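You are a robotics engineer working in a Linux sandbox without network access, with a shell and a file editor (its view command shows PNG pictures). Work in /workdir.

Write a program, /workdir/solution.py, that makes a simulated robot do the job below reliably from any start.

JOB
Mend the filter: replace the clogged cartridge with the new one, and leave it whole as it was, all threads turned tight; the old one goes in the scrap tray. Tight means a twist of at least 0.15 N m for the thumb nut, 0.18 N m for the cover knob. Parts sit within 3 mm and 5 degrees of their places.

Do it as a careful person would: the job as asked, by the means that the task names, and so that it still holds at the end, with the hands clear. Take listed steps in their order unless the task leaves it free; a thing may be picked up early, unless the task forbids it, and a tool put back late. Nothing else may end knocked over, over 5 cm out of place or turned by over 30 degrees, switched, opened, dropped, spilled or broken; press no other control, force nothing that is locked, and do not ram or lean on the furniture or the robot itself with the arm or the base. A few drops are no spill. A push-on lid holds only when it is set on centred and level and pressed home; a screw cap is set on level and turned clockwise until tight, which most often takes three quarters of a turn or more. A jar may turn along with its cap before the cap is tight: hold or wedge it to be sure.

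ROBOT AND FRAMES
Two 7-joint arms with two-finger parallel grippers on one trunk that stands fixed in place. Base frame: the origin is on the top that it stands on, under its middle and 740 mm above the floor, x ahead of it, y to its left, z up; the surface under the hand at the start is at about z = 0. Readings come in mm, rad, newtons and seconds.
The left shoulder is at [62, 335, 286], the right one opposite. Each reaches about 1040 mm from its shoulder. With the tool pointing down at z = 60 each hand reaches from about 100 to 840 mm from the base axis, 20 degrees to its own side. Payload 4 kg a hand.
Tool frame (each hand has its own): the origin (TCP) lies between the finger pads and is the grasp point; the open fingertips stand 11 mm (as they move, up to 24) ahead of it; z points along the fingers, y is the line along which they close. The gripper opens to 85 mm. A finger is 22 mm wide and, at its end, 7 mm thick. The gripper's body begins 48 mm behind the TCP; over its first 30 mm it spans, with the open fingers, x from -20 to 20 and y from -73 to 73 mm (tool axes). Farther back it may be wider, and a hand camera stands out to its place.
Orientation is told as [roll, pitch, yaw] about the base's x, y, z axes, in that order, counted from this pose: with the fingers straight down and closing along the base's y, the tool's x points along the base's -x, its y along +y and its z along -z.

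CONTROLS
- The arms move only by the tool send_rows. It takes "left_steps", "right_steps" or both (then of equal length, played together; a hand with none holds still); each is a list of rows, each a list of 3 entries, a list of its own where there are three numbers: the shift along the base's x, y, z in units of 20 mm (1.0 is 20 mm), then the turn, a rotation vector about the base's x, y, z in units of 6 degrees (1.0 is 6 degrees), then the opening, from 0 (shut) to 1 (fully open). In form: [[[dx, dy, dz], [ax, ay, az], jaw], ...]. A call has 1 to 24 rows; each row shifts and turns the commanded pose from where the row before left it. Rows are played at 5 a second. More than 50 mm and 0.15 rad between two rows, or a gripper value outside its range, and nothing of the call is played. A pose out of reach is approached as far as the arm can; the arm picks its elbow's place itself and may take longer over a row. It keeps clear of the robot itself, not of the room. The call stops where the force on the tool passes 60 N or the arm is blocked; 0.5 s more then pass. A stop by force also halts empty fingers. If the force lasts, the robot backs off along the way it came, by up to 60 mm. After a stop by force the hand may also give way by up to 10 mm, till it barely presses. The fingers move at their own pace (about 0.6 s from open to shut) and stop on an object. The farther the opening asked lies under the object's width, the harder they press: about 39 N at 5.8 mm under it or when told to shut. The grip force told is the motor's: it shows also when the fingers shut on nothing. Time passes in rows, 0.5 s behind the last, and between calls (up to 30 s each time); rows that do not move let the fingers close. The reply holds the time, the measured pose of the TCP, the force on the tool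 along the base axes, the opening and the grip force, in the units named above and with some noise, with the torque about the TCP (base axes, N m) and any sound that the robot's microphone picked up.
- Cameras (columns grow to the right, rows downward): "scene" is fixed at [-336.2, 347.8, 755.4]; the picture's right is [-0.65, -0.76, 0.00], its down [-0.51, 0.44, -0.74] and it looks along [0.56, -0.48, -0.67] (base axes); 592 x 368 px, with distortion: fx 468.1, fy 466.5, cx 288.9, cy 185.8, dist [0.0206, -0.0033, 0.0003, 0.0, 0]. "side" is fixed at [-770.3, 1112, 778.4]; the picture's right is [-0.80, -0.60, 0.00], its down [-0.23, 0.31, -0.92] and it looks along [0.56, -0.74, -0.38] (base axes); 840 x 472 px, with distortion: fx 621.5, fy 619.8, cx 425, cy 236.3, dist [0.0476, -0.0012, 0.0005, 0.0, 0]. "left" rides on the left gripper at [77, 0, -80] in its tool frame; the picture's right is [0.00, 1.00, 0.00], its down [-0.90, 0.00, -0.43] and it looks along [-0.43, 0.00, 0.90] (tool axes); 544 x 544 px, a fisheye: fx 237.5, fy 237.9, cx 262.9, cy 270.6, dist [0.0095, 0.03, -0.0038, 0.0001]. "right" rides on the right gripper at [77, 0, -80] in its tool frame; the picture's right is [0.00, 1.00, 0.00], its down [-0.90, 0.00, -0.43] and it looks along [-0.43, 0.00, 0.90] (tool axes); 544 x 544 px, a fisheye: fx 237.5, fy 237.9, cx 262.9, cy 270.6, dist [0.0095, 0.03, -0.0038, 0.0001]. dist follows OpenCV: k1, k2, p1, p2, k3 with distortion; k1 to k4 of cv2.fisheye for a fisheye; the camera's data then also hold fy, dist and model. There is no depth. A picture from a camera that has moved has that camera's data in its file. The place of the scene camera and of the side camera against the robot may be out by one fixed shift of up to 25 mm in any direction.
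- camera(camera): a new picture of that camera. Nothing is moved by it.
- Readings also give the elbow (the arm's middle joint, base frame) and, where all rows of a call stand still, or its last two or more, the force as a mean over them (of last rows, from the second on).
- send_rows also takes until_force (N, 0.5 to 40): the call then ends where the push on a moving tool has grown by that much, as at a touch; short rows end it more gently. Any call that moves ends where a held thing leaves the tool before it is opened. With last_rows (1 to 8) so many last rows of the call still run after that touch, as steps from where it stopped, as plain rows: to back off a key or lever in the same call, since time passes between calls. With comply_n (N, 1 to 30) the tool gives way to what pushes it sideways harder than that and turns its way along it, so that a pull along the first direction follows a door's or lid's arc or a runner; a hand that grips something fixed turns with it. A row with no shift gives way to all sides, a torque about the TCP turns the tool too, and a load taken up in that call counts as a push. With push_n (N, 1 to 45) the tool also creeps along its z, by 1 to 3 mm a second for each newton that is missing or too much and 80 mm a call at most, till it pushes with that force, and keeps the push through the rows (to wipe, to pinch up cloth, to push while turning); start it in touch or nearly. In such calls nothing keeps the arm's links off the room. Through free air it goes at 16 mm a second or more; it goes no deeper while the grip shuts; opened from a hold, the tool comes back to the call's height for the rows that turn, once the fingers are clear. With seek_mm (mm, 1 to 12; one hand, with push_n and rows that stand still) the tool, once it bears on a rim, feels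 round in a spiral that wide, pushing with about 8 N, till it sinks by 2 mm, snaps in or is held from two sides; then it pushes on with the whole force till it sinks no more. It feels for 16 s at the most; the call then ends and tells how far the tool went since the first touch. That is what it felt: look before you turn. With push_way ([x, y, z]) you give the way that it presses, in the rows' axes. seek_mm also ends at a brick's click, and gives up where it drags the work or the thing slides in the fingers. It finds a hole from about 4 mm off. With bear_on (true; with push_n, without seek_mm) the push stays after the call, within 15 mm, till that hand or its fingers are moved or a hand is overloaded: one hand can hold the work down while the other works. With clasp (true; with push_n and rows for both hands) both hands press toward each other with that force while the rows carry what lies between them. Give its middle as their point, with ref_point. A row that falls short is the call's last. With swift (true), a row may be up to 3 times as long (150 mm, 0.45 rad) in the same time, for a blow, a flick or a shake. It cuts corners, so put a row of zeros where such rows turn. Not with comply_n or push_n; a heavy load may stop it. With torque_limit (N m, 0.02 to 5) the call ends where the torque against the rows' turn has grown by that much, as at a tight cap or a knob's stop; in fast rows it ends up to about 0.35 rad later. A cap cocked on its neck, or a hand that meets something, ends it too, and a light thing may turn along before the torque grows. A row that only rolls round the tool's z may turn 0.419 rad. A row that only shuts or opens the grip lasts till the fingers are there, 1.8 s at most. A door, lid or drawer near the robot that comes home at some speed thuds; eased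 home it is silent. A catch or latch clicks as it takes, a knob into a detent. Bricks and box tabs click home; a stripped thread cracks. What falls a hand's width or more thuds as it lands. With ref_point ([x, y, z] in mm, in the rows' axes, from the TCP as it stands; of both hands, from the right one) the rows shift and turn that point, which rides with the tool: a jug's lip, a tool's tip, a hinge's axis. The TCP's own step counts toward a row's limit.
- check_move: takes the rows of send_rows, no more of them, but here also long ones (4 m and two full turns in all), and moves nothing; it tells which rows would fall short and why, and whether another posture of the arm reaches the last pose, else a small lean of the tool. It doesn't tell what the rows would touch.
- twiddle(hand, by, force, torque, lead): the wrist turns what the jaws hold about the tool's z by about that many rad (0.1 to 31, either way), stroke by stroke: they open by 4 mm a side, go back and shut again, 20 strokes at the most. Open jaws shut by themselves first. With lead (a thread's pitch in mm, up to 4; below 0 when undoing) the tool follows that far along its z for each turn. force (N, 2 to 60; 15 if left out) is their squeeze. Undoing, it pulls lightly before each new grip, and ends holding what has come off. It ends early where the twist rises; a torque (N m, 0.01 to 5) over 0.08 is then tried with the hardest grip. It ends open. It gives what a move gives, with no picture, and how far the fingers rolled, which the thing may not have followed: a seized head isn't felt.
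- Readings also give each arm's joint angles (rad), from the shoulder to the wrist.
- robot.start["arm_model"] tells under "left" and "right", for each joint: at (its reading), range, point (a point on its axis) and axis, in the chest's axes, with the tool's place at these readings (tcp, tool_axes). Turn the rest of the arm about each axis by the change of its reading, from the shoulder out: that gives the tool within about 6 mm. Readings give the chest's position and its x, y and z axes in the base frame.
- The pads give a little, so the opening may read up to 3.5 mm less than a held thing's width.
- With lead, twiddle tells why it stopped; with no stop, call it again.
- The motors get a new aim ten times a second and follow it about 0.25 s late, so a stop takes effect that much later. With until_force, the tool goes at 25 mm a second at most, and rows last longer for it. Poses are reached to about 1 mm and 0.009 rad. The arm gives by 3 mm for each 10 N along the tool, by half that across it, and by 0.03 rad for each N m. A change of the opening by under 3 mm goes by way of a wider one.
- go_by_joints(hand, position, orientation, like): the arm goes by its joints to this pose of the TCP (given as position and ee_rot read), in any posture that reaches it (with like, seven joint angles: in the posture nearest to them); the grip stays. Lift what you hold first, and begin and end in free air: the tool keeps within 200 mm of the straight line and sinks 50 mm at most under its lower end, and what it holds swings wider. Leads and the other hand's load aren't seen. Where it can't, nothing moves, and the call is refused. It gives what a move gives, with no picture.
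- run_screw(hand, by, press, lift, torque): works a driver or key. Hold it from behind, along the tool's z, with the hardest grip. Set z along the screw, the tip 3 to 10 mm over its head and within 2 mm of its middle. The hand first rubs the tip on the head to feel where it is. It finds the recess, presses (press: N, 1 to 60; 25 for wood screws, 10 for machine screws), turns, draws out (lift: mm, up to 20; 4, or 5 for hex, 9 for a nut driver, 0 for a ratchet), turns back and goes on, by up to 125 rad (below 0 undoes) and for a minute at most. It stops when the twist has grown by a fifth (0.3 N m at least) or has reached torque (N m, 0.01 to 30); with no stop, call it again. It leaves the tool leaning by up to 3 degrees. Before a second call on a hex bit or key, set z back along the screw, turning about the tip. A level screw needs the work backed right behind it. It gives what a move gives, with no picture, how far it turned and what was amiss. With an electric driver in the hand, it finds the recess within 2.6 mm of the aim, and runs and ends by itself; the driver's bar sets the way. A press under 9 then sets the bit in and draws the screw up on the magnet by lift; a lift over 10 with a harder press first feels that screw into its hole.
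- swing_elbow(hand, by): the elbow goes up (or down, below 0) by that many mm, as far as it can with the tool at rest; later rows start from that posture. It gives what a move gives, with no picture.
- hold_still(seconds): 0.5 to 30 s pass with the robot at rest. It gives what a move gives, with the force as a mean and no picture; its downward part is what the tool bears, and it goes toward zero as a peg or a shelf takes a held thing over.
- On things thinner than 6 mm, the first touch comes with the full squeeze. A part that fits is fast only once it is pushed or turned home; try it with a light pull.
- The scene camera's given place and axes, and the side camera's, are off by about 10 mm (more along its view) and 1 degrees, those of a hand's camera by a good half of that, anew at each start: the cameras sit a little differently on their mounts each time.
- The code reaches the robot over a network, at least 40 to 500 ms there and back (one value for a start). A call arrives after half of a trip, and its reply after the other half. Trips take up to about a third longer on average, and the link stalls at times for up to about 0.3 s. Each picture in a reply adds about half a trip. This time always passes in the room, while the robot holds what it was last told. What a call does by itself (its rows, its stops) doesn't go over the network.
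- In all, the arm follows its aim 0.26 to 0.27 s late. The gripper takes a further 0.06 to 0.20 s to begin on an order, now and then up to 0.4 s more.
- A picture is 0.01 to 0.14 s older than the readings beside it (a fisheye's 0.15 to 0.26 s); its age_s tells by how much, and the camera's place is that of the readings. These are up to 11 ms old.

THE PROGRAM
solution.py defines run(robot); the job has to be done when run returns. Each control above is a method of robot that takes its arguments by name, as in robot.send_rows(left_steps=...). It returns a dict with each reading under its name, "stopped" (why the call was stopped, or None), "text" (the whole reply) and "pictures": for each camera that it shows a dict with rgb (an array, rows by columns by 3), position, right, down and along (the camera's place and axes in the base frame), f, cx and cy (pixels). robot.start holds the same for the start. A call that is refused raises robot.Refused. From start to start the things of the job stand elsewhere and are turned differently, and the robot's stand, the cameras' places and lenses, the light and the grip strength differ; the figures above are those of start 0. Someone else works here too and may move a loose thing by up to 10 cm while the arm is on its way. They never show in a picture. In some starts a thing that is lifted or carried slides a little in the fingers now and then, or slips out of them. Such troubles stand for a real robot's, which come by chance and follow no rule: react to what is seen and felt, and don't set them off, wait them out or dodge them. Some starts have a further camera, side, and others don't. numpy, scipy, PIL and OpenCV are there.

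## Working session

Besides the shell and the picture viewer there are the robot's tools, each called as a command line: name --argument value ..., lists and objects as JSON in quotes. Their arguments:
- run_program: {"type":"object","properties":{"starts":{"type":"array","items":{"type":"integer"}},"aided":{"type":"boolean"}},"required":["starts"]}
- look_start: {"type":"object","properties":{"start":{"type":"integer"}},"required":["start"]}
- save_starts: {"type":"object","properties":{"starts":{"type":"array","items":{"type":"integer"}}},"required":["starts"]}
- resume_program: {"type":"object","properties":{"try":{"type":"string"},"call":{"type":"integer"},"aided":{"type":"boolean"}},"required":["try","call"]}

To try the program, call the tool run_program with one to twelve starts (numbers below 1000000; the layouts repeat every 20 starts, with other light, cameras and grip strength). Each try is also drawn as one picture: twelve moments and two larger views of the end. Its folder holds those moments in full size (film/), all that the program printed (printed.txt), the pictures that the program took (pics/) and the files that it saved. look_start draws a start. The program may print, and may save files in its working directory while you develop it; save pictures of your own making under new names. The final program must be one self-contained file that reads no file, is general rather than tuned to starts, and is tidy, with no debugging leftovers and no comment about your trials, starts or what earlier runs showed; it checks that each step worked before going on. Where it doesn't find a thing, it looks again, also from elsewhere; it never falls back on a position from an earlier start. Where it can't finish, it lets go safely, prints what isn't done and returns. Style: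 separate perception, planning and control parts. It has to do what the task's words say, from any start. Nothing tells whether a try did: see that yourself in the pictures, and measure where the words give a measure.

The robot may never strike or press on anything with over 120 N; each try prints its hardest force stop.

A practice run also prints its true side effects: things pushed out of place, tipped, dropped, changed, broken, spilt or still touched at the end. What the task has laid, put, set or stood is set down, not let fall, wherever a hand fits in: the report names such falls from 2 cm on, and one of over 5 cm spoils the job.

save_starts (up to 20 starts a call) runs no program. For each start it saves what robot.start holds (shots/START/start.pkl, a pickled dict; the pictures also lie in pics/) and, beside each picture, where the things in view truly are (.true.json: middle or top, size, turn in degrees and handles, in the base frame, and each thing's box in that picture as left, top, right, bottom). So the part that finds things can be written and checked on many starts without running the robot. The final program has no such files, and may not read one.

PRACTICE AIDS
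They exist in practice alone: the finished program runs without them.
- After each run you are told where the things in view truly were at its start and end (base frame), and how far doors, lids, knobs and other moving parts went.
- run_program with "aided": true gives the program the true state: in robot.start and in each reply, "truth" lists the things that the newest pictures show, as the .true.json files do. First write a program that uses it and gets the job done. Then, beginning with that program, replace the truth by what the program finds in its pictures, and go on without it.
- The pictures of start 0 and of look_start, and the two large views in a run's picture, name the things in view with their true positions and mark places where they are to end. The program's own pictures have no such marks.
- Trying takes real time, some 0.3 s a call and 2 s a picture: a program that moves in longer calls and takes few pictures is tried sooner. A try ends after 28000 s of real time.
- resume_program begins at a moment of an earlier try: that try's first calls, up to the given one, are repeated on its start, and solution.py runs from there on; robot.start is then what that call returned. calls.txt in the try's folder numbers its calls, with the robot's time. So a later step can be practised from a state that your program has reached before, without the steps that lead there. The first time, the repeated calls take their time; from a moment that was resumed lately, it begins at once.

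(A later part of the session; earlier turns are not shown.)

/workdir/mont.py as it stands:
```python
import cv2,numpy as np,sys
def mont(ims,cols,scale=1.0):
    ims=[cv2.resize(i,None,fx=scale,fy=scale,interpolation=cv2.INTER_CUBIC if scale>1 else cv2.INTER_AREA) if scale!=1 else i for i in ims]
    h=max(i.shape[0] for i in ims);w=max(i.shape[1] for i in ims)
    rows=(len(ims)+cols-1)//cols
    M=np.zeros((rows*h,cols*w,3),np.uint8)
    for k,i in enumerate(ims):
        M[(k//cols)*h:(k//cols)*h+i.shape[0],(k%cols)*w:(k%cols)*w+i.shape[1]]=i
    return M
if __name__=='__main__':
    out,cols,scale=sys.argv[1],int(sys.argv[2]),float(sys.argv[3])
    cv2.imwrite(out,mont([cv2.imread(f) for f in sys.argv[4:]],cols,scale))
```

View /workdir/v/scene_a.png

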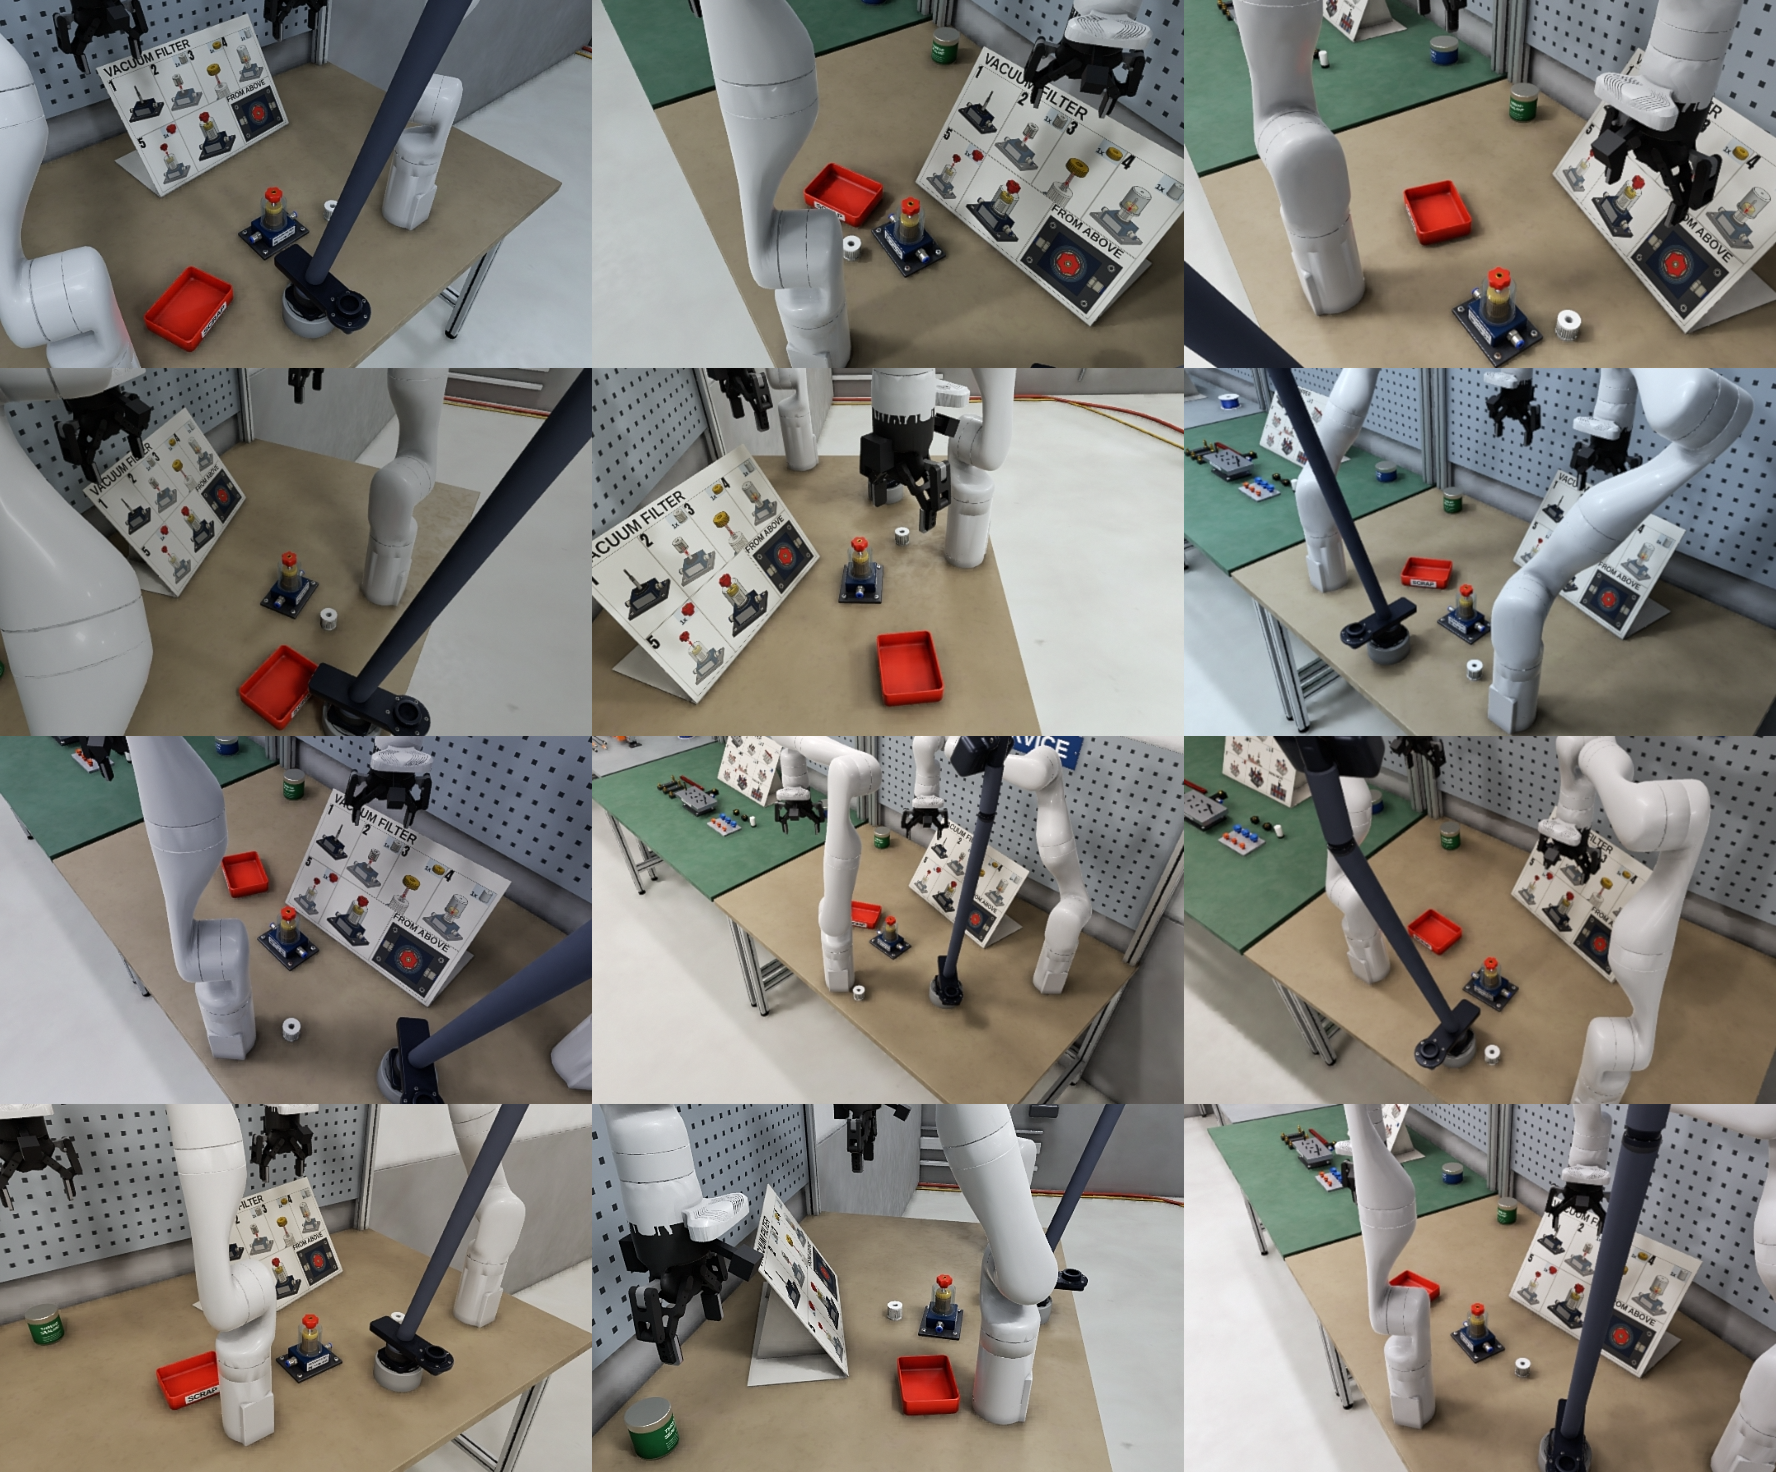

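View /workdir/v/scene_b.png

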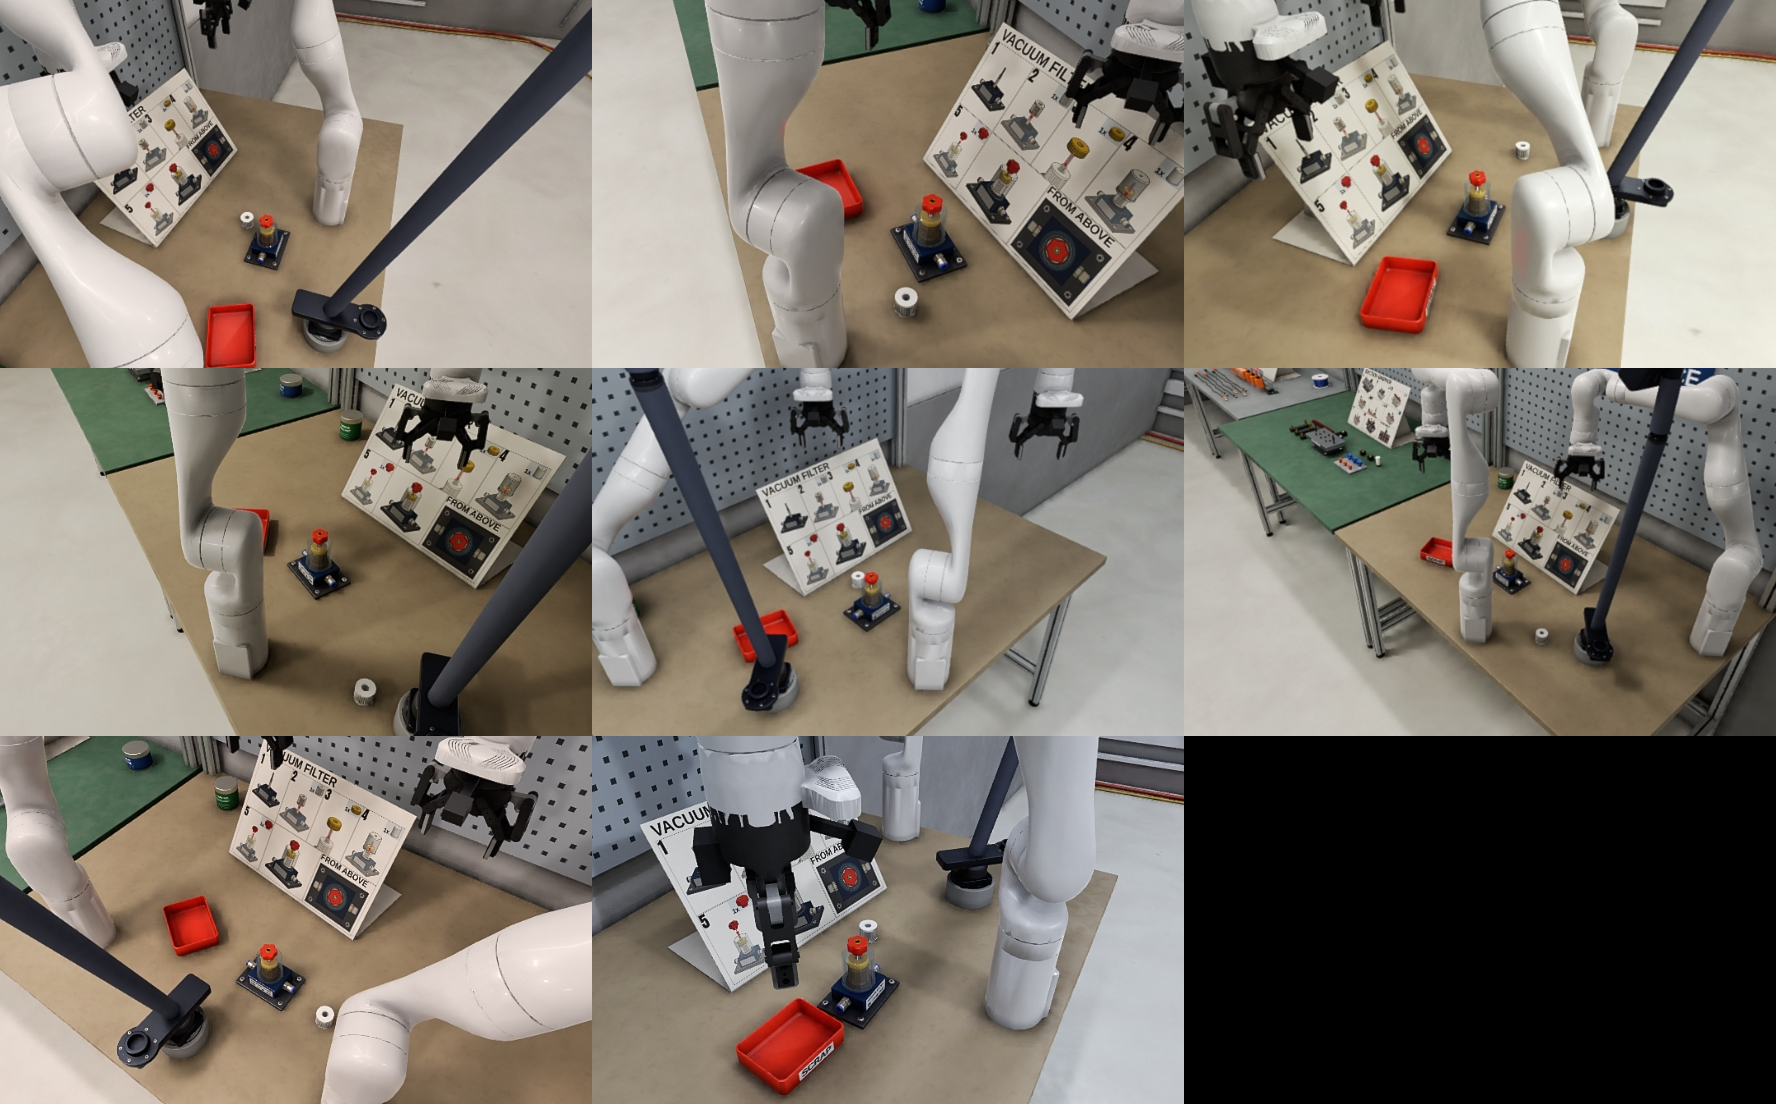

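```bash
cd /workdir; cat > base.py <<'E'
import numpy as np, cv2, pickle, time
from scipy.spatial.transform import Rotation as Rot
R0=np.diag([-1.,1.,-1.])
def rot_of(rpy): return Rot.from_euler('xyz',rpy).as_matrix()@R0
def rpy_of(R): return Rot.from_matrix(R@R0.T).as_euler('xyz')
def down(yaw): return rot_of([0,0,yaw])
class Arm:
    def __init__(s,robot,side):
        s.robot=robot;s.side=side;s.r=robot.start;s.jaw=min(1,robot.start[side+'_width']/85)
    @property
    def p(s): return np.array(s.r[s.side+'_position'],float)
    @property
    def R(s): return rot_of(s.r[s.side+'_ee_rot'])
    @property
    def q(s): return np.array(s.r[s.side+'_joint angles'])
    def show(s,tag=''):
        r=s.r;d=s.side
        print(tag,'t=%.1f'%r['clock'],d,r[d+'_position'],r[d+'_ee_rot'],'F',r[d+'_wrist_force'],'T',r[d+'_torque'],'w',r[d+'_width'],r[d+'_finger_force'],'q',r[d+'_joint angles'],'STOP' if r['stopped'] else '',r['stopped'] or '')
    def rows(s,rows,**k):
        s.r=s.robot.send_rows(**{s.side+'_steps':rows},**k);return s.r
    def move(s,p=None,R=None,jaw=None,step=40,astep=0.14,**k):
        p=s.p if p is None else np.array(p,float);R=s.R if R is None else R
        if jaw is not None:s.jaw=jaw
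        d=p-s.p;a=Rot.from_matrix(R@s.R.T).as_rotvec()
        n=int(max(1,np.ceil(np.linalg.norm(d)/step),np.ceil(np.linalg.norm(a)/astep)))
        row=[list(map(float,d/n/20)),list(map(float,a/n/np.radians(6))),float(s.jaw)]
        while n>0:
            m=min(n,24);n-=m
            s.rows([row]*m,**k)
            if s.r['stopped']:break
        return s.r
    def pic(s,name=None,cam=None):
        cam=cam or s.side
        r=s.robot.camera(camera=cam)
        P=dict(r['pictures'][cam])
        if s.side+'_position' in r: s.r=r
        P['tcp']=s.p;P['R']=s.R;P['truth']=r.get('truth')
        if name: pickle.dump(P,open(name+'.pkl','wb'))
        return P
E
cat base.py > solution.py; cat >> solution.py <<'E'
def run(robot):
    print([a for a in dir(robot) if not a.startswith('_')])
    print(robot.start.get('truth'))
    A=Arm(robot,'right');A.show()
    r=A.move([400,-140,300],rot_of([0,-0.5,0]));A.show();print(r['text'],list(r),list(r['pictures']))
    r=robot.camera(camera='right');print(r['text'],list(r))
    A.move([380,-140,260],rot_of([0,-0.4,0]));A.show();A.pic()
    A.move([230,-70,220],down(0));A.show();A.pic('a0')
    A.move([190,-70,200],down(np.pi/2));A.show();A.pic('a1')
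    A.move([190,-70,150],down(np.pi/2));A.show();A.pic('a2')
    A.move([190,-70,150],down(np.pi/2));A.show();A.pic('a3')
    A.move([190,-70,150],down(np.pi));A.show();A.pic('a4')
    A.move([152,-200,150],down(np.pi));A.show();A.pic('a5')
    A.move([152,-200,70],down(np.pi));A.show();A.pic('a6')
E
```

```text
(no output)
```

run_program --starts '[0]' --aided true

```text
start 0: the program ran to its end; ended at 15 s after 18 calls; force stops 0; side effects: none; picture: runs/002_start0/film.png
truly, at the start (base frame, mm): new cartridge middle [152.0, -200.0, 16.0], turned -1.0 degrees; filter cover middle [190.0, -70.0, 67.0], turned -90.0 degrees; thumb nut middle [190.0, -70.0, 80.0], turned -90.0 degrees; cover knob middle [190.0, -70.0, 108.0], turned -90.0 degrees; clogged cartridge middle [190.0, -70.0, 58.0], turned -90.0 degrees; vac scrap top [134.0, 162.0, 4.0], turned -69.0 degrees; filter leaflet middle [554.0, -140.0, 133.0], turned -83.0 degrees
truly, at the end (base frame, mm): new cartridge middle [152.0, -200.0, 16.0], turned -1.0 degrees; filter cover middle [190.0, -70.0, 67.0], turned -90.0 degrees; thumb nut middle [190.0, -70.0, 80.0], turned -90.0 degrees; cover knob middle [190.0, -70.0, 108.0], turned -90.0 degrees; clogged cartridge middle [190.0, -70.0, 58.0], turned -90.0 degrees; vac scrap top [134.0, 162.0, 4.0], turned -69.0 degrees; scrap tray middle [134.0, 162.0, 18.0], turned -69.0 degrees; filter leaflet middle [554.0, -140.0, 133.0], turned -83.0 degrees
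338.8]
left_ee_rot: [0.0, 0.0, 0.0]
left_wrist_force: [0.5, 0.3, -0.1]
left_torque: [-0.02, 0.0, -0.03]
left_width: 85.0
left_finger_force: 0.1
left_joint angles: [0.321, 0.387, -0.365, 1.299, 0.136, 1.48, 2.47]
left_elbow: [211.6, 286.3, 675.2]
right_position: [400.1, -141.3, 303.1]
right_ee_rot: [-0.005, -0.499, -0.002]
right_wrist_force: [0.1, 0.6, 1.3]
right_torque: [0.0, 0.0, 0.01]
right_width: 85.1
right_finger_force: 0.1
right_joint angles: [2.098, -0.182, 1.171, 2.063, 0.709, 0.948, 1.866]
right_elbow: [104.2, -385.6, 699.3]
right joints allow a turn about the tool's z of: [5.061, -1.745]
chest position: [0.1, 0.1, 285.7]
chest axes: [[1.0, 0.0, 0.0], [0.0, 1.0, 0.0], [0.0, 0.0, 1.0]] ['stopped', 'text', 'clock', 'left_position', 'left_ee_rot', 'left_wrist_force', 'left_torque', 'left_width', 'left_finger_force', 'left_joint angles', 'left_elbow', 'right_position', 'right_ee_rot', 'right_wrist_force', 'right_torque', 'right_width', 'right_finger_force', 'right_joint angles', 'right_elbow', "right joints allow a turn about the tool's z of", 'chest position', 'chest axes', 'truth', 'pictures'] []
taken ['stopped', 'text', 'taken', 'truth', 'pictures']
 t=2.8 right [380.9, -138.1, 259.2] [0.003, -0.403, 0.002] F [0.6, 0.3, 0.7] T [0.0, 0.01, -0.05] w 85.1 0.0 q [2.272, -0.11, 1.45, 2.128, 0.555, 0.812, 1.995]  
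 t=4.7 right [229.7, -71.1, 218.9] [-0.002, 0.002, -0.002] F [0.5, 0.0, -0.2] T [-0.04, 0.05, -0.01] w 85.1 0.1 q [2.99, -0.291, 1.817, 2.073, 0.33, 1.023, 1.799]  
 t=8.0 right [189.6, -69.7, 199.2] [0.009, -0.002, 1.573] F [-0.3, 0.8, -0.6] T [0.0, -0.01, 0.02] w 85.1 0.0 q [3.056, -0.614, 1.471, 2.162, 0.672, 1.145, 2.793]  
 t=9.3 right [190.3, -70.0, 190.2] [-0.001, -0.002, 1.574] F [-0.3, 0.9, 0.0] T [-0.04, 0.04, 0.02] w 85.1 0.1 q [3.061, -0.459, 1.632, 2.183, 0.555, 1.002, 2.972]  
 t=10.4 right [190.4, -70.2, 188.9] [-0.001, -0.002, 1.576] F [-0.1, 0.0, -0.3] T [0.01, -0.04, 0.0] w 85.1 0.0 q [3.061, -0.485, 1.609, 2.187, 0.583, 1.016, 2.937]  
 t=11.8 right [191.2, -69.8, 186.5] [0.005, -0.009, 1.702] F [0.5, 0.3, -0.2] T [-0.04, -0.02, -0.01] w 85.1 0.0 q [3.06, -0.492, 1.618, 2.192, 0.586, 1.004, 3.068]  
 t=13.6 right [175.5, -118.6, 173.5] [-0.009, -0.009, 2.224] F [0.2, 0.3, 0.1] T [0.01, 0.02, 0.02] w 85.1 0.0 q [3.061, -0.892, 1.206, 2.347, 0.855, 1.318, 3.058]  
 t=14.7 right [175.7, -122.0, 171.2] [-0.007, -0.012, 2.244] F [-0.5, 0.1, -0.5] T [0.02, 0.01, 0.05] w 85.1 0.0 q [3.061, -0.915, 1.192, 2.36, 0.866, 1.33, 3.061]
```

```bash
cd /workdir; ls -R runs/002_start0 | head -60; head -c 1500 runs/002_start0/printed.txt; cat runs/002_start0/calls.txt | cut -c1-250
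```

```text
runs/002_start0:
a0.pkl
a1.pkl
a2.pkl
a3.pkl
a4.pkl
a5.pkl
a6.pkl
calls.txt
film
film.png
pics
printed.txt
solution.py

runs/002_start0/film:
00_0s.png
01_0s.png
02_8s.png
03_8s.png
04_8s.png
05_8s.png
06_14s.png
07_14s.png
08_14s.png
09_14s.png
10_15s.png
11_15s.png

runs/002_start0/pics:
000_left.json
000_left.png
000_right.json
000_right.png
000_scene.json
000_scene.png
000_side.json
000_side.png
002_right.json
002_right.png
004_right.json
004_right.png
006_right.json
006_right.png
009_right.json
009_right.png
011_right.json
011_right.png
013_right.json
013_right.png
015_right.json
015_right.png
018_right.json
018_right.png
020_right.json
020_right.png
['Refused', 'start']
[{'name': 'new cartridge', 'centre': [152.0, -200.0, 16.0], 'size': [34.0, 34.0, 32.0], 'yaw': -1.0, 'tilt': 0, 'foot_top_z': [0.0, 32.0]}, {'name': 'filter cover', 'centre': [190.0, -70.0, 67.0], 'size': [52.0, 52.0, 61.0], 'yaw': -90.0, 'tilt': 0, 'foot_top_z': [36.0, 97.0]}, {'name': 'thumb nut', 'centre': [190.0, -70.0, 80.0], 'size': [32.0, 32.0, 12.0], 'yaw': -90.0, 'tilt': 0, 'foot_top_z': [74.0, 86.0]}, {'name': 'cover knob', 'centre': [190.0, -70.0, 108.0], 'size': [29.0, 34.0, 22.0], 'yaw': -90.0, 'tilt': 0, 'foot_top_z': [97.0, 119.0]}, {'name': 'clogged cartridge', 'centre': [190.0, -70.0, 58.0], 'size': [34.0, 34.0, 32.0], 'yaw': -90.0, 'tilt': 0, 'foot_top_z': [42.0, 74.0]}, {'name': 'vac scrap', 'top': [134.0, 162.0, 4.0], 'size': [124.0, 94.0], 'yaw': -69.0}, {'name': 'filter leaflet', 'centre': [554.0, -140.0, 133.0], 'size': [420.0, 193.0, 265.0], 'yaw': -83.0, 'tilt': 0, 'foot_top_z': [0.0, 265.0]}]
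 t=0.0 right [369.5, -273.6, 330.0] [0.0, 0.0, 0.0] F [0.4, -0.2, -0.3] T [0.0, 0.01, 0.01] w 85.1 0.0 q [2.061, -0.56, 1.258, 1.794, 0.531, 1.541, 2.271]  
 t=1.5 right [400.1, -141.3, 303.1] [-0.005, -0.499, -0.002] F [0.1, 0.6, 1.3] T [0.0, 0.0, 0.01] w 85.1 0.1 q [2.098, -0.182, 1.171, 2.063, 0.709, 0.948, 1.866]  
clock: 1.5
left_position: [451.9, 85.7, 338.8]
left_ee_rot: [0.0, 0.0, 0.0]
left_wrist_force: [0.5, 0.3, -0.1]
left_torque: [-0.02, 0.0, -0.03]
left_width: 85.0
left_finger_force: 0.1
left_joint angles: [0.321, 0.387, -0.365, 1 1.5 s send_rows
2 1.7 s camera
3 2.8 s send_rows
4 3.0 s camera
5 4.7 s send_rows
6 4.9 s camera
7 8.0 s send_rows
8 8.2 s camera
9 9.3 s send_rows
10 9.5 s camera
11 10.4 s send_rows
12 10.6 s camera
13 11.8 s send_rows
14 11.9 s camera
15 13.6 s send_rows
16 13.8 s camera
17 14.7 s send_rows
18 14.9 s camera
```

View /workdir/runs/002_start0/film.png

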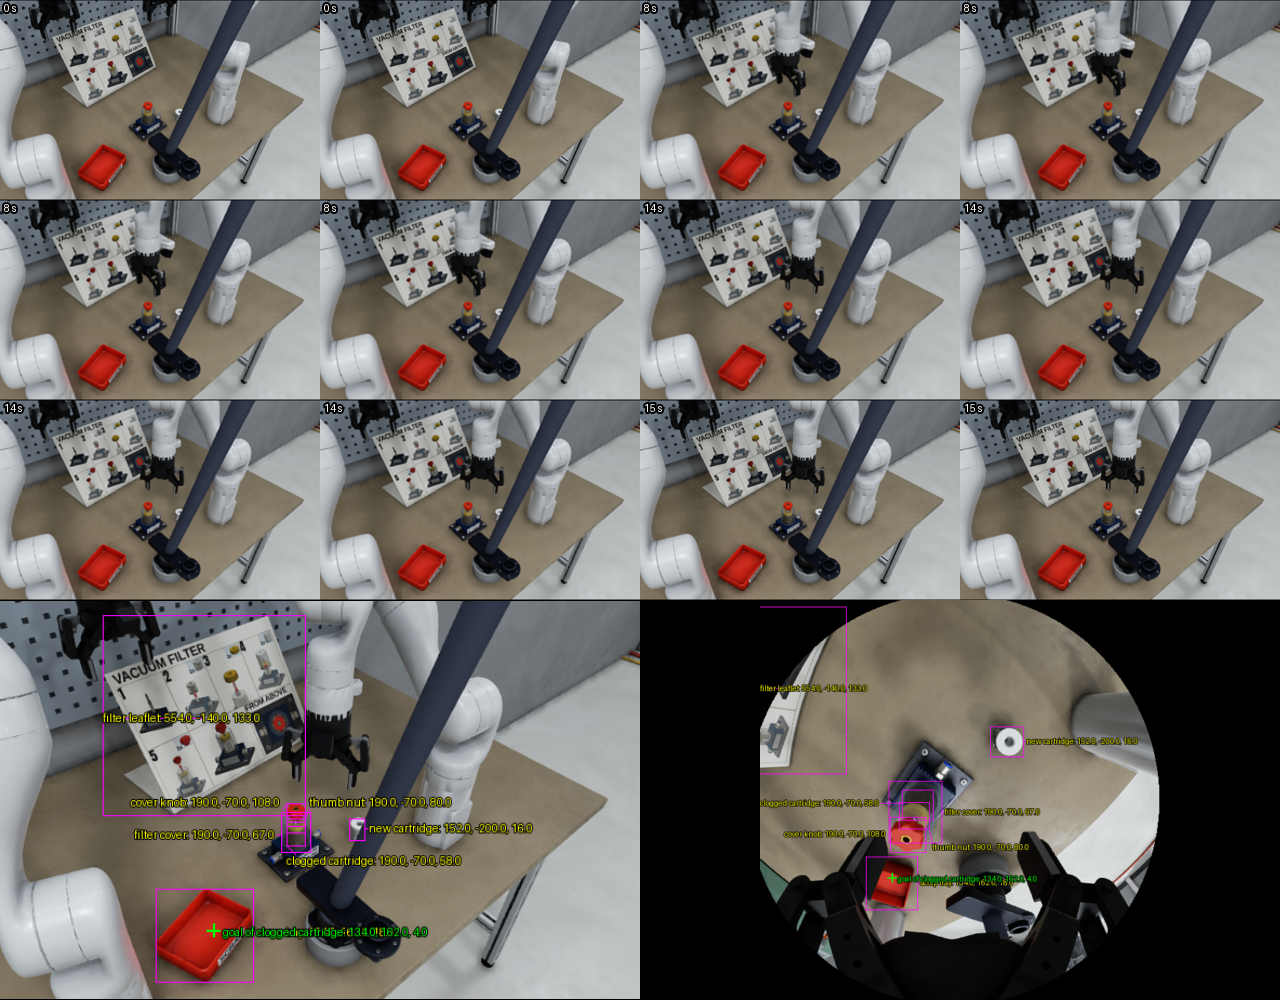

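```bash
cd /workdir; python3 - <<'E'
import cv2,numpy as np
from mont import mont
a=cv2.rotate(cv2.imread('runs/002_start0/pics/004_right.png'),cv2.ROTATE_180)
b=cv2.imread('runs/002_start0/pics/013_right.png')
c=cv2.imread('runs/002_start0/pics/006_right.png')
cv2.imwrite('v/a.png',mont([a,b],2,1.8))
E
```

```text
(no output)
```

View /workdir/v/a.png

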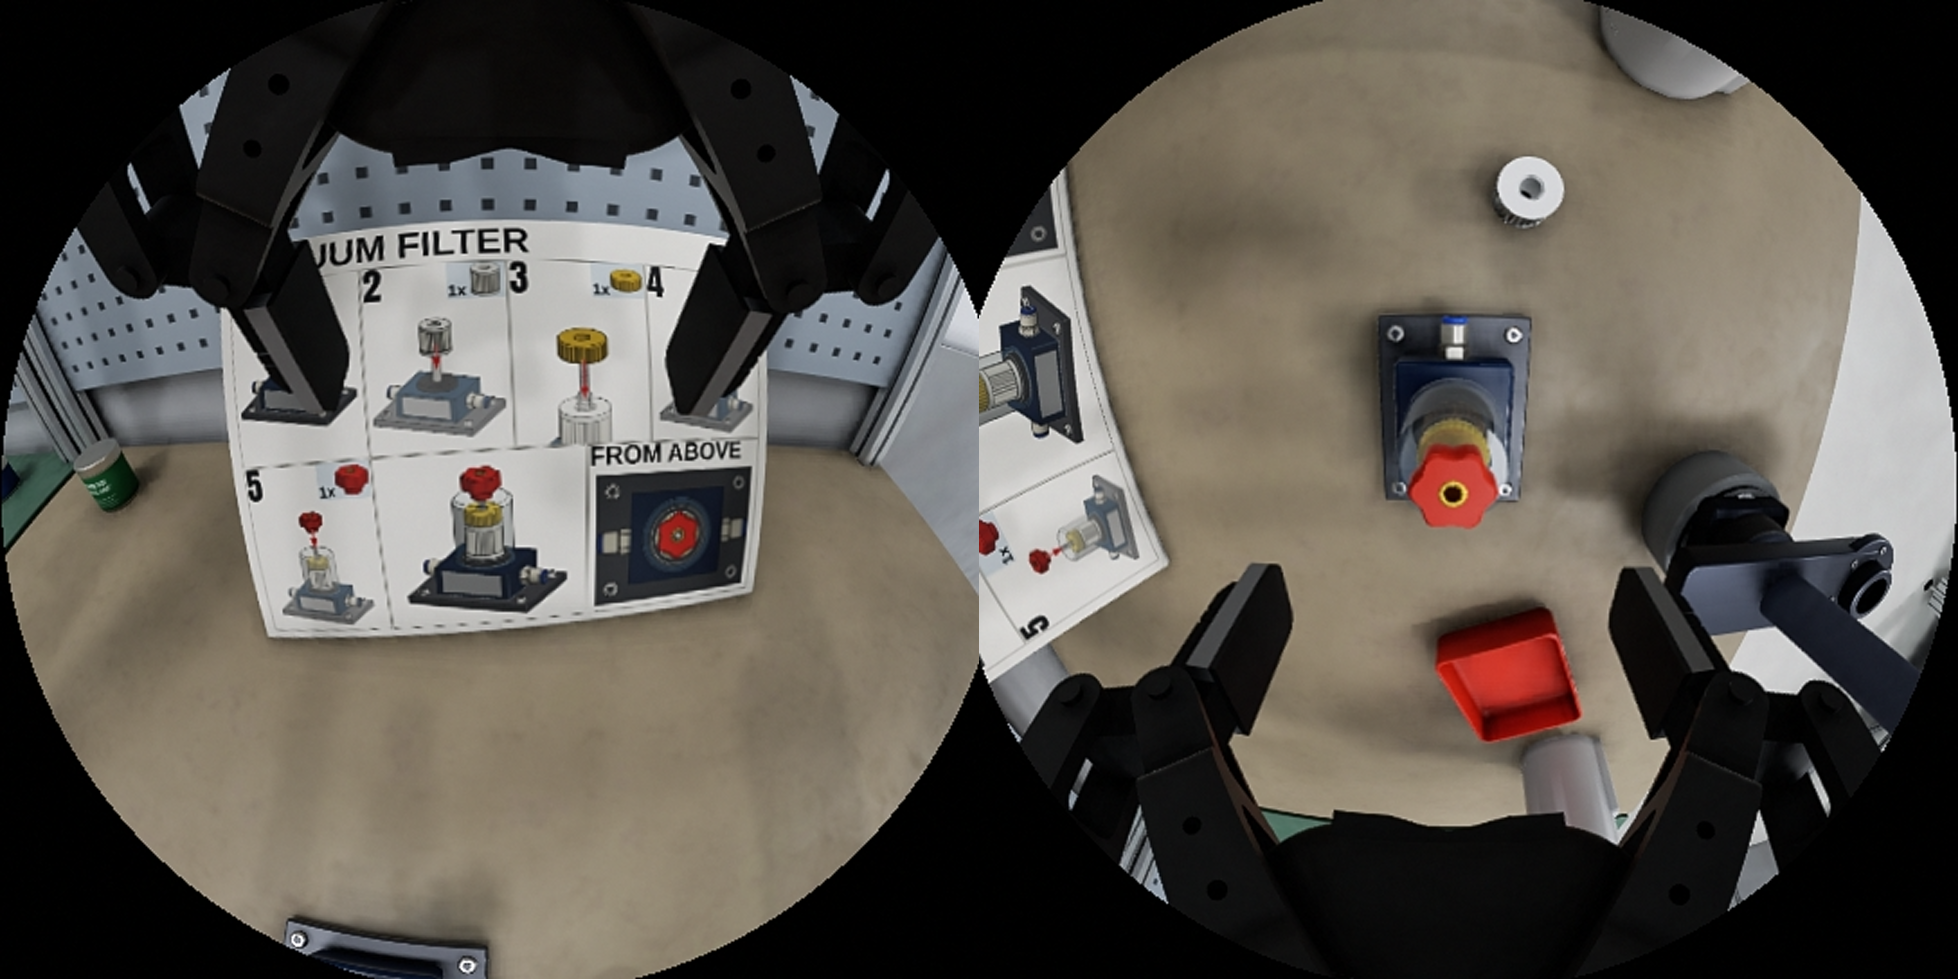

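```bash
cd /workdir; cat >> base.py <<'E'
def axrot(a,t):
    K=np.array([[0,-a[2],a[1]],[a[2],0,-a[0]],[-a[1],a[0],0]])
    return np.eye(3)+np.sin(t)*K+(1-np.cos(t))*K@K
class Kin:
    def __init__(s,start,side):
        m=start['arm_model'][side];c=np.array(start['chest position'])
        s.at=np.array(m['at']);s.rng=np.array(m['range']);s.pt=np.array(m['point'])+c
        s.ax=np.array(m['axis']);s.ax/=np.linalg.norm(s.ax,axis=1)[:,None]
        s.tcp=np.array(m['tcp'])+c;s.R=np.array(m['tool_axes']).T
    def fk(s,q):
        R=np.eye(3);t=np.zeros(3);P=[];A=[]
        for i in range(7):
            P.append(R@s.pt[i]+t);A.append(R@s.ax[i])
            r=axrot(s.ax[i],q[i]-s.at[i]);t=t+R@(s.pt[i]-r@s.pt[i]);R=R@r
        return R@s.tcp+t,R@s.R,np.array(P),np.array(A)
    def ik(s,p,R,q,n=60):
        q=np.array(q,float)
        for _ in range(n):
            t,r,P,A=s.fk(q)
            e=np.r_[(p-t)/300,Rot.from_matrix(R@r.T).as_rotvec()]
            if np.abs(e).max()<1e-4:break
            J=np.r_[np.cross(A,t-P).T/300,A.T]
            d=J.T@np.linalg.solve(J@J.T+1e-3*np.eye(6),e)
            q=np.clip(q+d*min(1,0.5/np.abs(d).max()),s.rng[:,0],s.rng[:,1])
        return q,np.abs(e).max()
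E
python3 - <<'E'
from base import *
np.set_printoptions(precision=3,suppress=True,linewidth=150)
for st in (0,1,2):
  d=pickle.load(open(f'shots/{st}/start.pkl','rb'))
  for side in('left','right'):
    K=Kin(d,side)
    t,R,P,A=K.fk(np.zeros(7));print(st,side,K.at)
    if st==0:print(t,'\n',R,'\n',np.c_[P,A])
d=pickle.load(open(f'shots/0/start.pkl','rb'));K=Kin(d,'right')
for q,p in [([3.061, -0.915, 1.192, 2.36, 0.866, 1.33, 3.061],[175.7, -122.0, 171.2]),([2.99, -0.291, 1.817, 2.073, 0.33, 1.023, 1.799],[229.7, -71.1, 218.9])]:
    print(K.fk(q)[0],p)
E
```

```text
0 left [ 0.32   0.388 -0.364  1.299  0.136  1.479  2.469]
[  59.999  328.66  1330.323] 
 [[-1.  0. -0.]
 [-0. -1. -0.]
 [-0. -0.  1.]] 
 [[  60.1    330.1    157.4      0.       0.      -1.   ]
 [  60.107  335.476  285.7      0.       1.       0.   ]
 [  60.074  341.855  496.113   -0.       0.       1.   ]
 [  60.083  335.426  706.471    0.       1.       0.   ]
 [  60.045  329.09   914.929    0.      -0.       1.   ]
 [  60.048  328.902 1020.823    0.       1.       0.   ]
 [  60.019  328.68  1188.323   -0.      -0.       1.   ]]
0 right [ 2.061 -0.56   1.259  1.795  0.53   1.541  2.271]
[  59.902 -328.551 1330.316] 
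 [[-1. -0.  0.]
 [ 0. -1. -0.]
 [ 0. -0.  1.]] 
 [[  60.1   -329.9    157.4      0.       0.       1.   ]
 [  60.092 -335.224  285.7      0.       1.       0.   ]
 [  60.066 -341.675  496.101    0.      -0.      -1.   ]
 [  60.025 -335.27   706.457   -0.       1.       0.   ]
 [  60.022 -328.934  914.935   -0.       0.      -1.   ]
 [  60.021 -328.716 1020.816   -0.       1.       0.   ]
 [  59.961 -328.564 1188.216   -0.       0.      -1.   ]]
1 left [-0.299  0.226  0.415  1.401 -0.091  1.533 -2.434]
1 right [ 0.869  0.413  0.027  1.309 -0.011  1.42   2.298]
2 left [-0.006  0.115  0.579  1.644 -0.064  1.401 -2.548]
2 right [ 0.852  0.438 -0.006  1.402  0.003  1.302  2.283]
[ 175.432 -121.487  171.014] [175.7, -122.0, 171.2]
[229.804 -70.969 218.587] [229.7, -71.1, 218.9]
```

```bash
cd /workdir; cat >> base.py <<'E'
def natural(K,p,R):
    sg=K.ax[0][2]
    d=p[:2]-K.pt[0][:2]
    q=np.array([sg*np.arctan2(d[1],d[0]),0.3,0,2.0,0,0.9,0])
    best=None
    for q7 in (0,2,-2):
        q[6]=q7;r,e=K.ik(p,R,q)
        if e<1e-3 and (best is None or np.abs(r[[2,4]]).sum()<np.abs(best[[2,4]]).sum()):best=r
    return best
def goj(A,p,R):
    K=Kin(A.robot.start,A.side);p=np.array(p,float)
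    q=natural(K,p,R);print('like',q)
    A.r=A.robot.go_by_joints(hand=A.side,position=list(map(float,p)),orientation=list(map(float,rpy_of(R))),like=list(map(float,q)));A.show('goj')
def truth(r,*names):
    for t in r.get('truth') or []:
        if t['name'] in names: print('   TRUE',t['name'],t.get('centre'),t['yaw'],t.get('tilt'),t.get('foot_top_z'))
def extra(r):
    print('   TXT',[l for l in r['text'].split('\n') if not l.startswith(('left_','right_','chest','clock'))])
E
cat base.py > solution.py; cat >> solution.py <<'E'
def run(robot):
    np.set_printoptions(precision=3,suppress=True,linewidth=150)
    A=Arm(robot,'right');B=Arm(robot,'left')
    yaw=np.radians(-117)
    goj(A,[190,-70,250],down(yaw))
    A.move([190,-70,180],down(yaw));A.show();A.pic('a0')
    A.move([190,-70,150],down(yaw));A.show();A.move([190,-70,150],down(yaw));A.show();A.pic('a1')
    goj(B,[260,120,200],rot_of([0,0.0,np.radians(75)]))
    Rb=Rot.from_euler('z',np.radians(-112)).as_matrix()@rot_of([0,-0.9,0])
    Rb=Rot.from_euler('z',np.radians(-112)).as_matrix()@Rot.from_euler('y',-1.15).as_matrix()@down(np.pi)
    try:
        goj(B,[260,120,200],Rb)
        B.move([225,20,85],Rb);B.show();B.pic('b0')
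    except Exception as e: print(e)
    A.r=B.r
    A.move([190,-70,125],down(yaw),jaw=0.6);A.show();A.pic('a2');B.pic('b1')
    A.move(jaw=0.25);A.show();A.pic('a3');B.pic('b2')
    for i in range(4):
        A.r=robot.twiddle(hand='right',by=-6.28,force=20,torque=1.0,lead=-1.25);A.show('tw');extra(A.r);truth(A.r,'cover knob');A.pic();truth(B.pic() and robot.camera(camera='scene'),'cover knob')
        if A.r['right_finger_force']>3:break
E
```

```text
(no output)
```

run_program --starts '[0]' --aided true

```text
start 0: the program ran to its end; ended at 171 s after 32 calls; force stops 0; side effects: none; picture: runs/003_start0/film.png
truly, at the start (base frame, mm): new cartridge middle [152.0, -200.0, 16.0], turned -1.0 degrees; filter cover middle [190.0, -70.0, 67.0], turned -90.0 degrees; thumb nut middle [190.0, -70.0, 80.0], turned -90.0 degrees; cover knob middle [190.0, -70.0, 108.0], turned -90.0 degrees; clogged cartridge middle [190.0, -70.0, 58.0], turned -90.0 degrees; vac scrap top [134.0, 162.0, 4.0], turned -69.0 degrees; filter leaflet middle [554.0, -140.0, 133.0], turned -83.0 degrees
truly, at the end (base frame, mm): new cartridge middle [152.0, -200.0, 16.0], turned -1.0 degrees; filter cover middle [190.0, -70.0, 67.0], turned -90.0 degrees; thumb nut middle [190.0, -70.0, 80.0], turned -90.0 degrees; cover knob middle [190.0, -70.0, 112.0], turned -87.0 degrees; clogged cartridge middle [190.0, -70.0, 58.0], turned -90.0 degrees; vac scrap top [134.0, 162.0, 4.0], turned -69.0 degrees; scrap tray middle [134.0, 162.0, 18.0], turned -69.0 degrees; filter leaflet middle [554.0, -140.0, 133.0], turned -83.0 degrees
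0.712, 0.04]  
 t=10.5 right [189.2, -69.9, 149.7] [0.004, 0.002, -2.033] F [0.1, 0.4, 0.5] T [0.01, 0.0, 0.02] w 85.1 0.0 q [1.227, 0.202, 0.138, 2.232, -0.037, 0.707, 0.044]  
like [ 0.962  0.099  0.171  2.141 -0.022  0.903  1.054]
goj t=15.7 left [259.7, 119.6, 199.8] [0.002, -0.003, 1.306] F [-0.2, -0.3, 0.8] T [-0.01, -0.01, -0.02] w 85.0 0.0 q [0.923, 0.103, 0.126, 2.138, -0.014, 0.906, 1.047]  
like [-0.126  0.601  0.061  2.312 -0.953  1.306  2.959]
goj t=22.1 left [260.2, 119.7, 199.6] [0.007, 1.149, 1.192] F [0.1, 0.0, -0.3] T [0.04, 0.0, -0.04] w 85.0 0.1 q [-0.154, 0.604, 0.021, 2.307, -0.946, 1.288, 2.941]  
 t=24.1 left [222.2, 19.4, 85.6] [-0.005, 1.157, 1.18] F [-0.1, -0.4, -0.3] T [0.0, -0.02, 0.02] w 85.0 0.0 q [-0.48, 1.337, -0.904, 2.382, -1.126, 0.208, 3.058]  
 t=25.7 right [189.9, -71.2, 124.5] [-0.007, -0.003, -2.048] F [0.1, -0.4, -0.1] T [0.01, -0.02, -0.03] w 51.2 0.1 q [1.199, 0.264, 0.127, 2.269, -0.07, 0.614, 0.075]  
 t=27.9 right [189.8, -70.9, 124.7] [-0.007, -0.003, -2.053] F [-1.0, 1.4, -0.3] T [0.01, -0.06, -0.09] w 29.9 38.2 q [1.201, 0.264, 0.127, 2.269, -0.07, 0.614, 0.07]  
tw t=56.3 right [190.2, -69.2, 125.7] [-0.003, 0.003, 1.095] F [0.1, -1.2, 0.4] T [0.01, -0.02, 0.0] w 44.2 0.1 q [0.171, 0.784, -1.45, 2.231, 0.942, 1.051, 2.058]  
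   TXT ['fingers rolled: -6.283', 'strokes: 3']
   TRUE cover knob [190.0, -70.0, 109.0] -88.0 0 [98.0, 120.0]
   TRUE cover knob [190.0, -70.0, 109.0] -88.0 0 [98.0, 120.0]
tw t=94.1 right [190.0, -70.0, 126.7] [-0.005, -0.013, 1.089] F [-0.2, -1.4, 0.3] T [0.01, 0.01, 0.03] w 44.2 0.2 q [0.166, 0.756, -1.442, 2.246, 0.939, 1.019, 2.056]  
   TXT ['fingers rolled: -6.283', 'strokes: 3']
   TRUE cover knob [190.0, -70.0, 110.0] -88.0 0 [99.0, 121.0]
   TRUE cover knob [190.0, -70.0, 110.0] -88.0 0 [99.0, 121.0]
tw t=131.1 right [189.5, -69.3, 128.4] [0.01, -0.024, 1.094] F [-0.6, 0.0, -0.4] T [0.0, -0.01, -0.02] w 44.2 0.0 q [0.138, 0.763, -1.466, 2.253, 0.946, 1.012, 2.061]  
   TXT ['fingers rolled: -6.283', 'strokes: 3']
   TRUE cover knob [190.0, -70.0, 111.0] -88.0 0 [100.0, 122.0]
   TRUE cover knob [190.0, -70.0, 111.0] -88.0 0 [100.0, 122.0]
tw t=169.8 right [190.0, -70.6, 129.4] [0.014, -0.008, 1.091] F [0.0, 0.2, 0.3] T [-0.02, 0.0, 0.01] w 44.2 0.0 q [0.134, 0.815, -1.51, 2.241, 0.962, 1.077, 2.035]  
   TXT ['fingers rolled: -6.283', 'strokes: 3']
   TRUE cover knob [190.0, -70.0, 112.0] -87.0 0 [101.0, 123.0]
   TRUE cover knob [190.0, -70.0, 112.0] -87.0 0 [101.0, 123.0]
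```

```bash
cd /workdir; ls runs/003_start0/pics | grep png | tr '\n' ' '; python3 - <<'E'
import cv2,numpy as np,pickle
from mont import mont
L=lambda n:pickle.load(open(f'runs/003_start0/{n}.pkl','rb'))['rgb'][...,::-1]
ims=[L('a1')[150:400,140:390],L('a3')[200:450,140:390],L('b0')[150:400,140:390],L('b2')[150:400,140:390]]
import glob
f=sorted(glob.glob('runs/003_start0/pics/*left.png'))[-1];ims.append(cv2.imread(f)[150:400,140:390])
f=sorted(glob.glob('runs/003_start0/pics/*right.png'))[-1];ims.append(cv2.imread(f)[200:450,140:390])
cv2.imwrite('v/a.png',mont(ims,3,2.4))
E
```

```text
000_left.png 000_right.png 000_scene.png 000_side.png 004_right.png 007_right.png 013_left.png 015_right.png 016_left.png 019_right.png 020_left.png 023_right.png 024_left.png 025_scene.png 028_right.png 029_left.png 030_scene.png 033_right.png 034_left.png 035_scene.png 038_right.png 039_left.png 040_scene.png 
```

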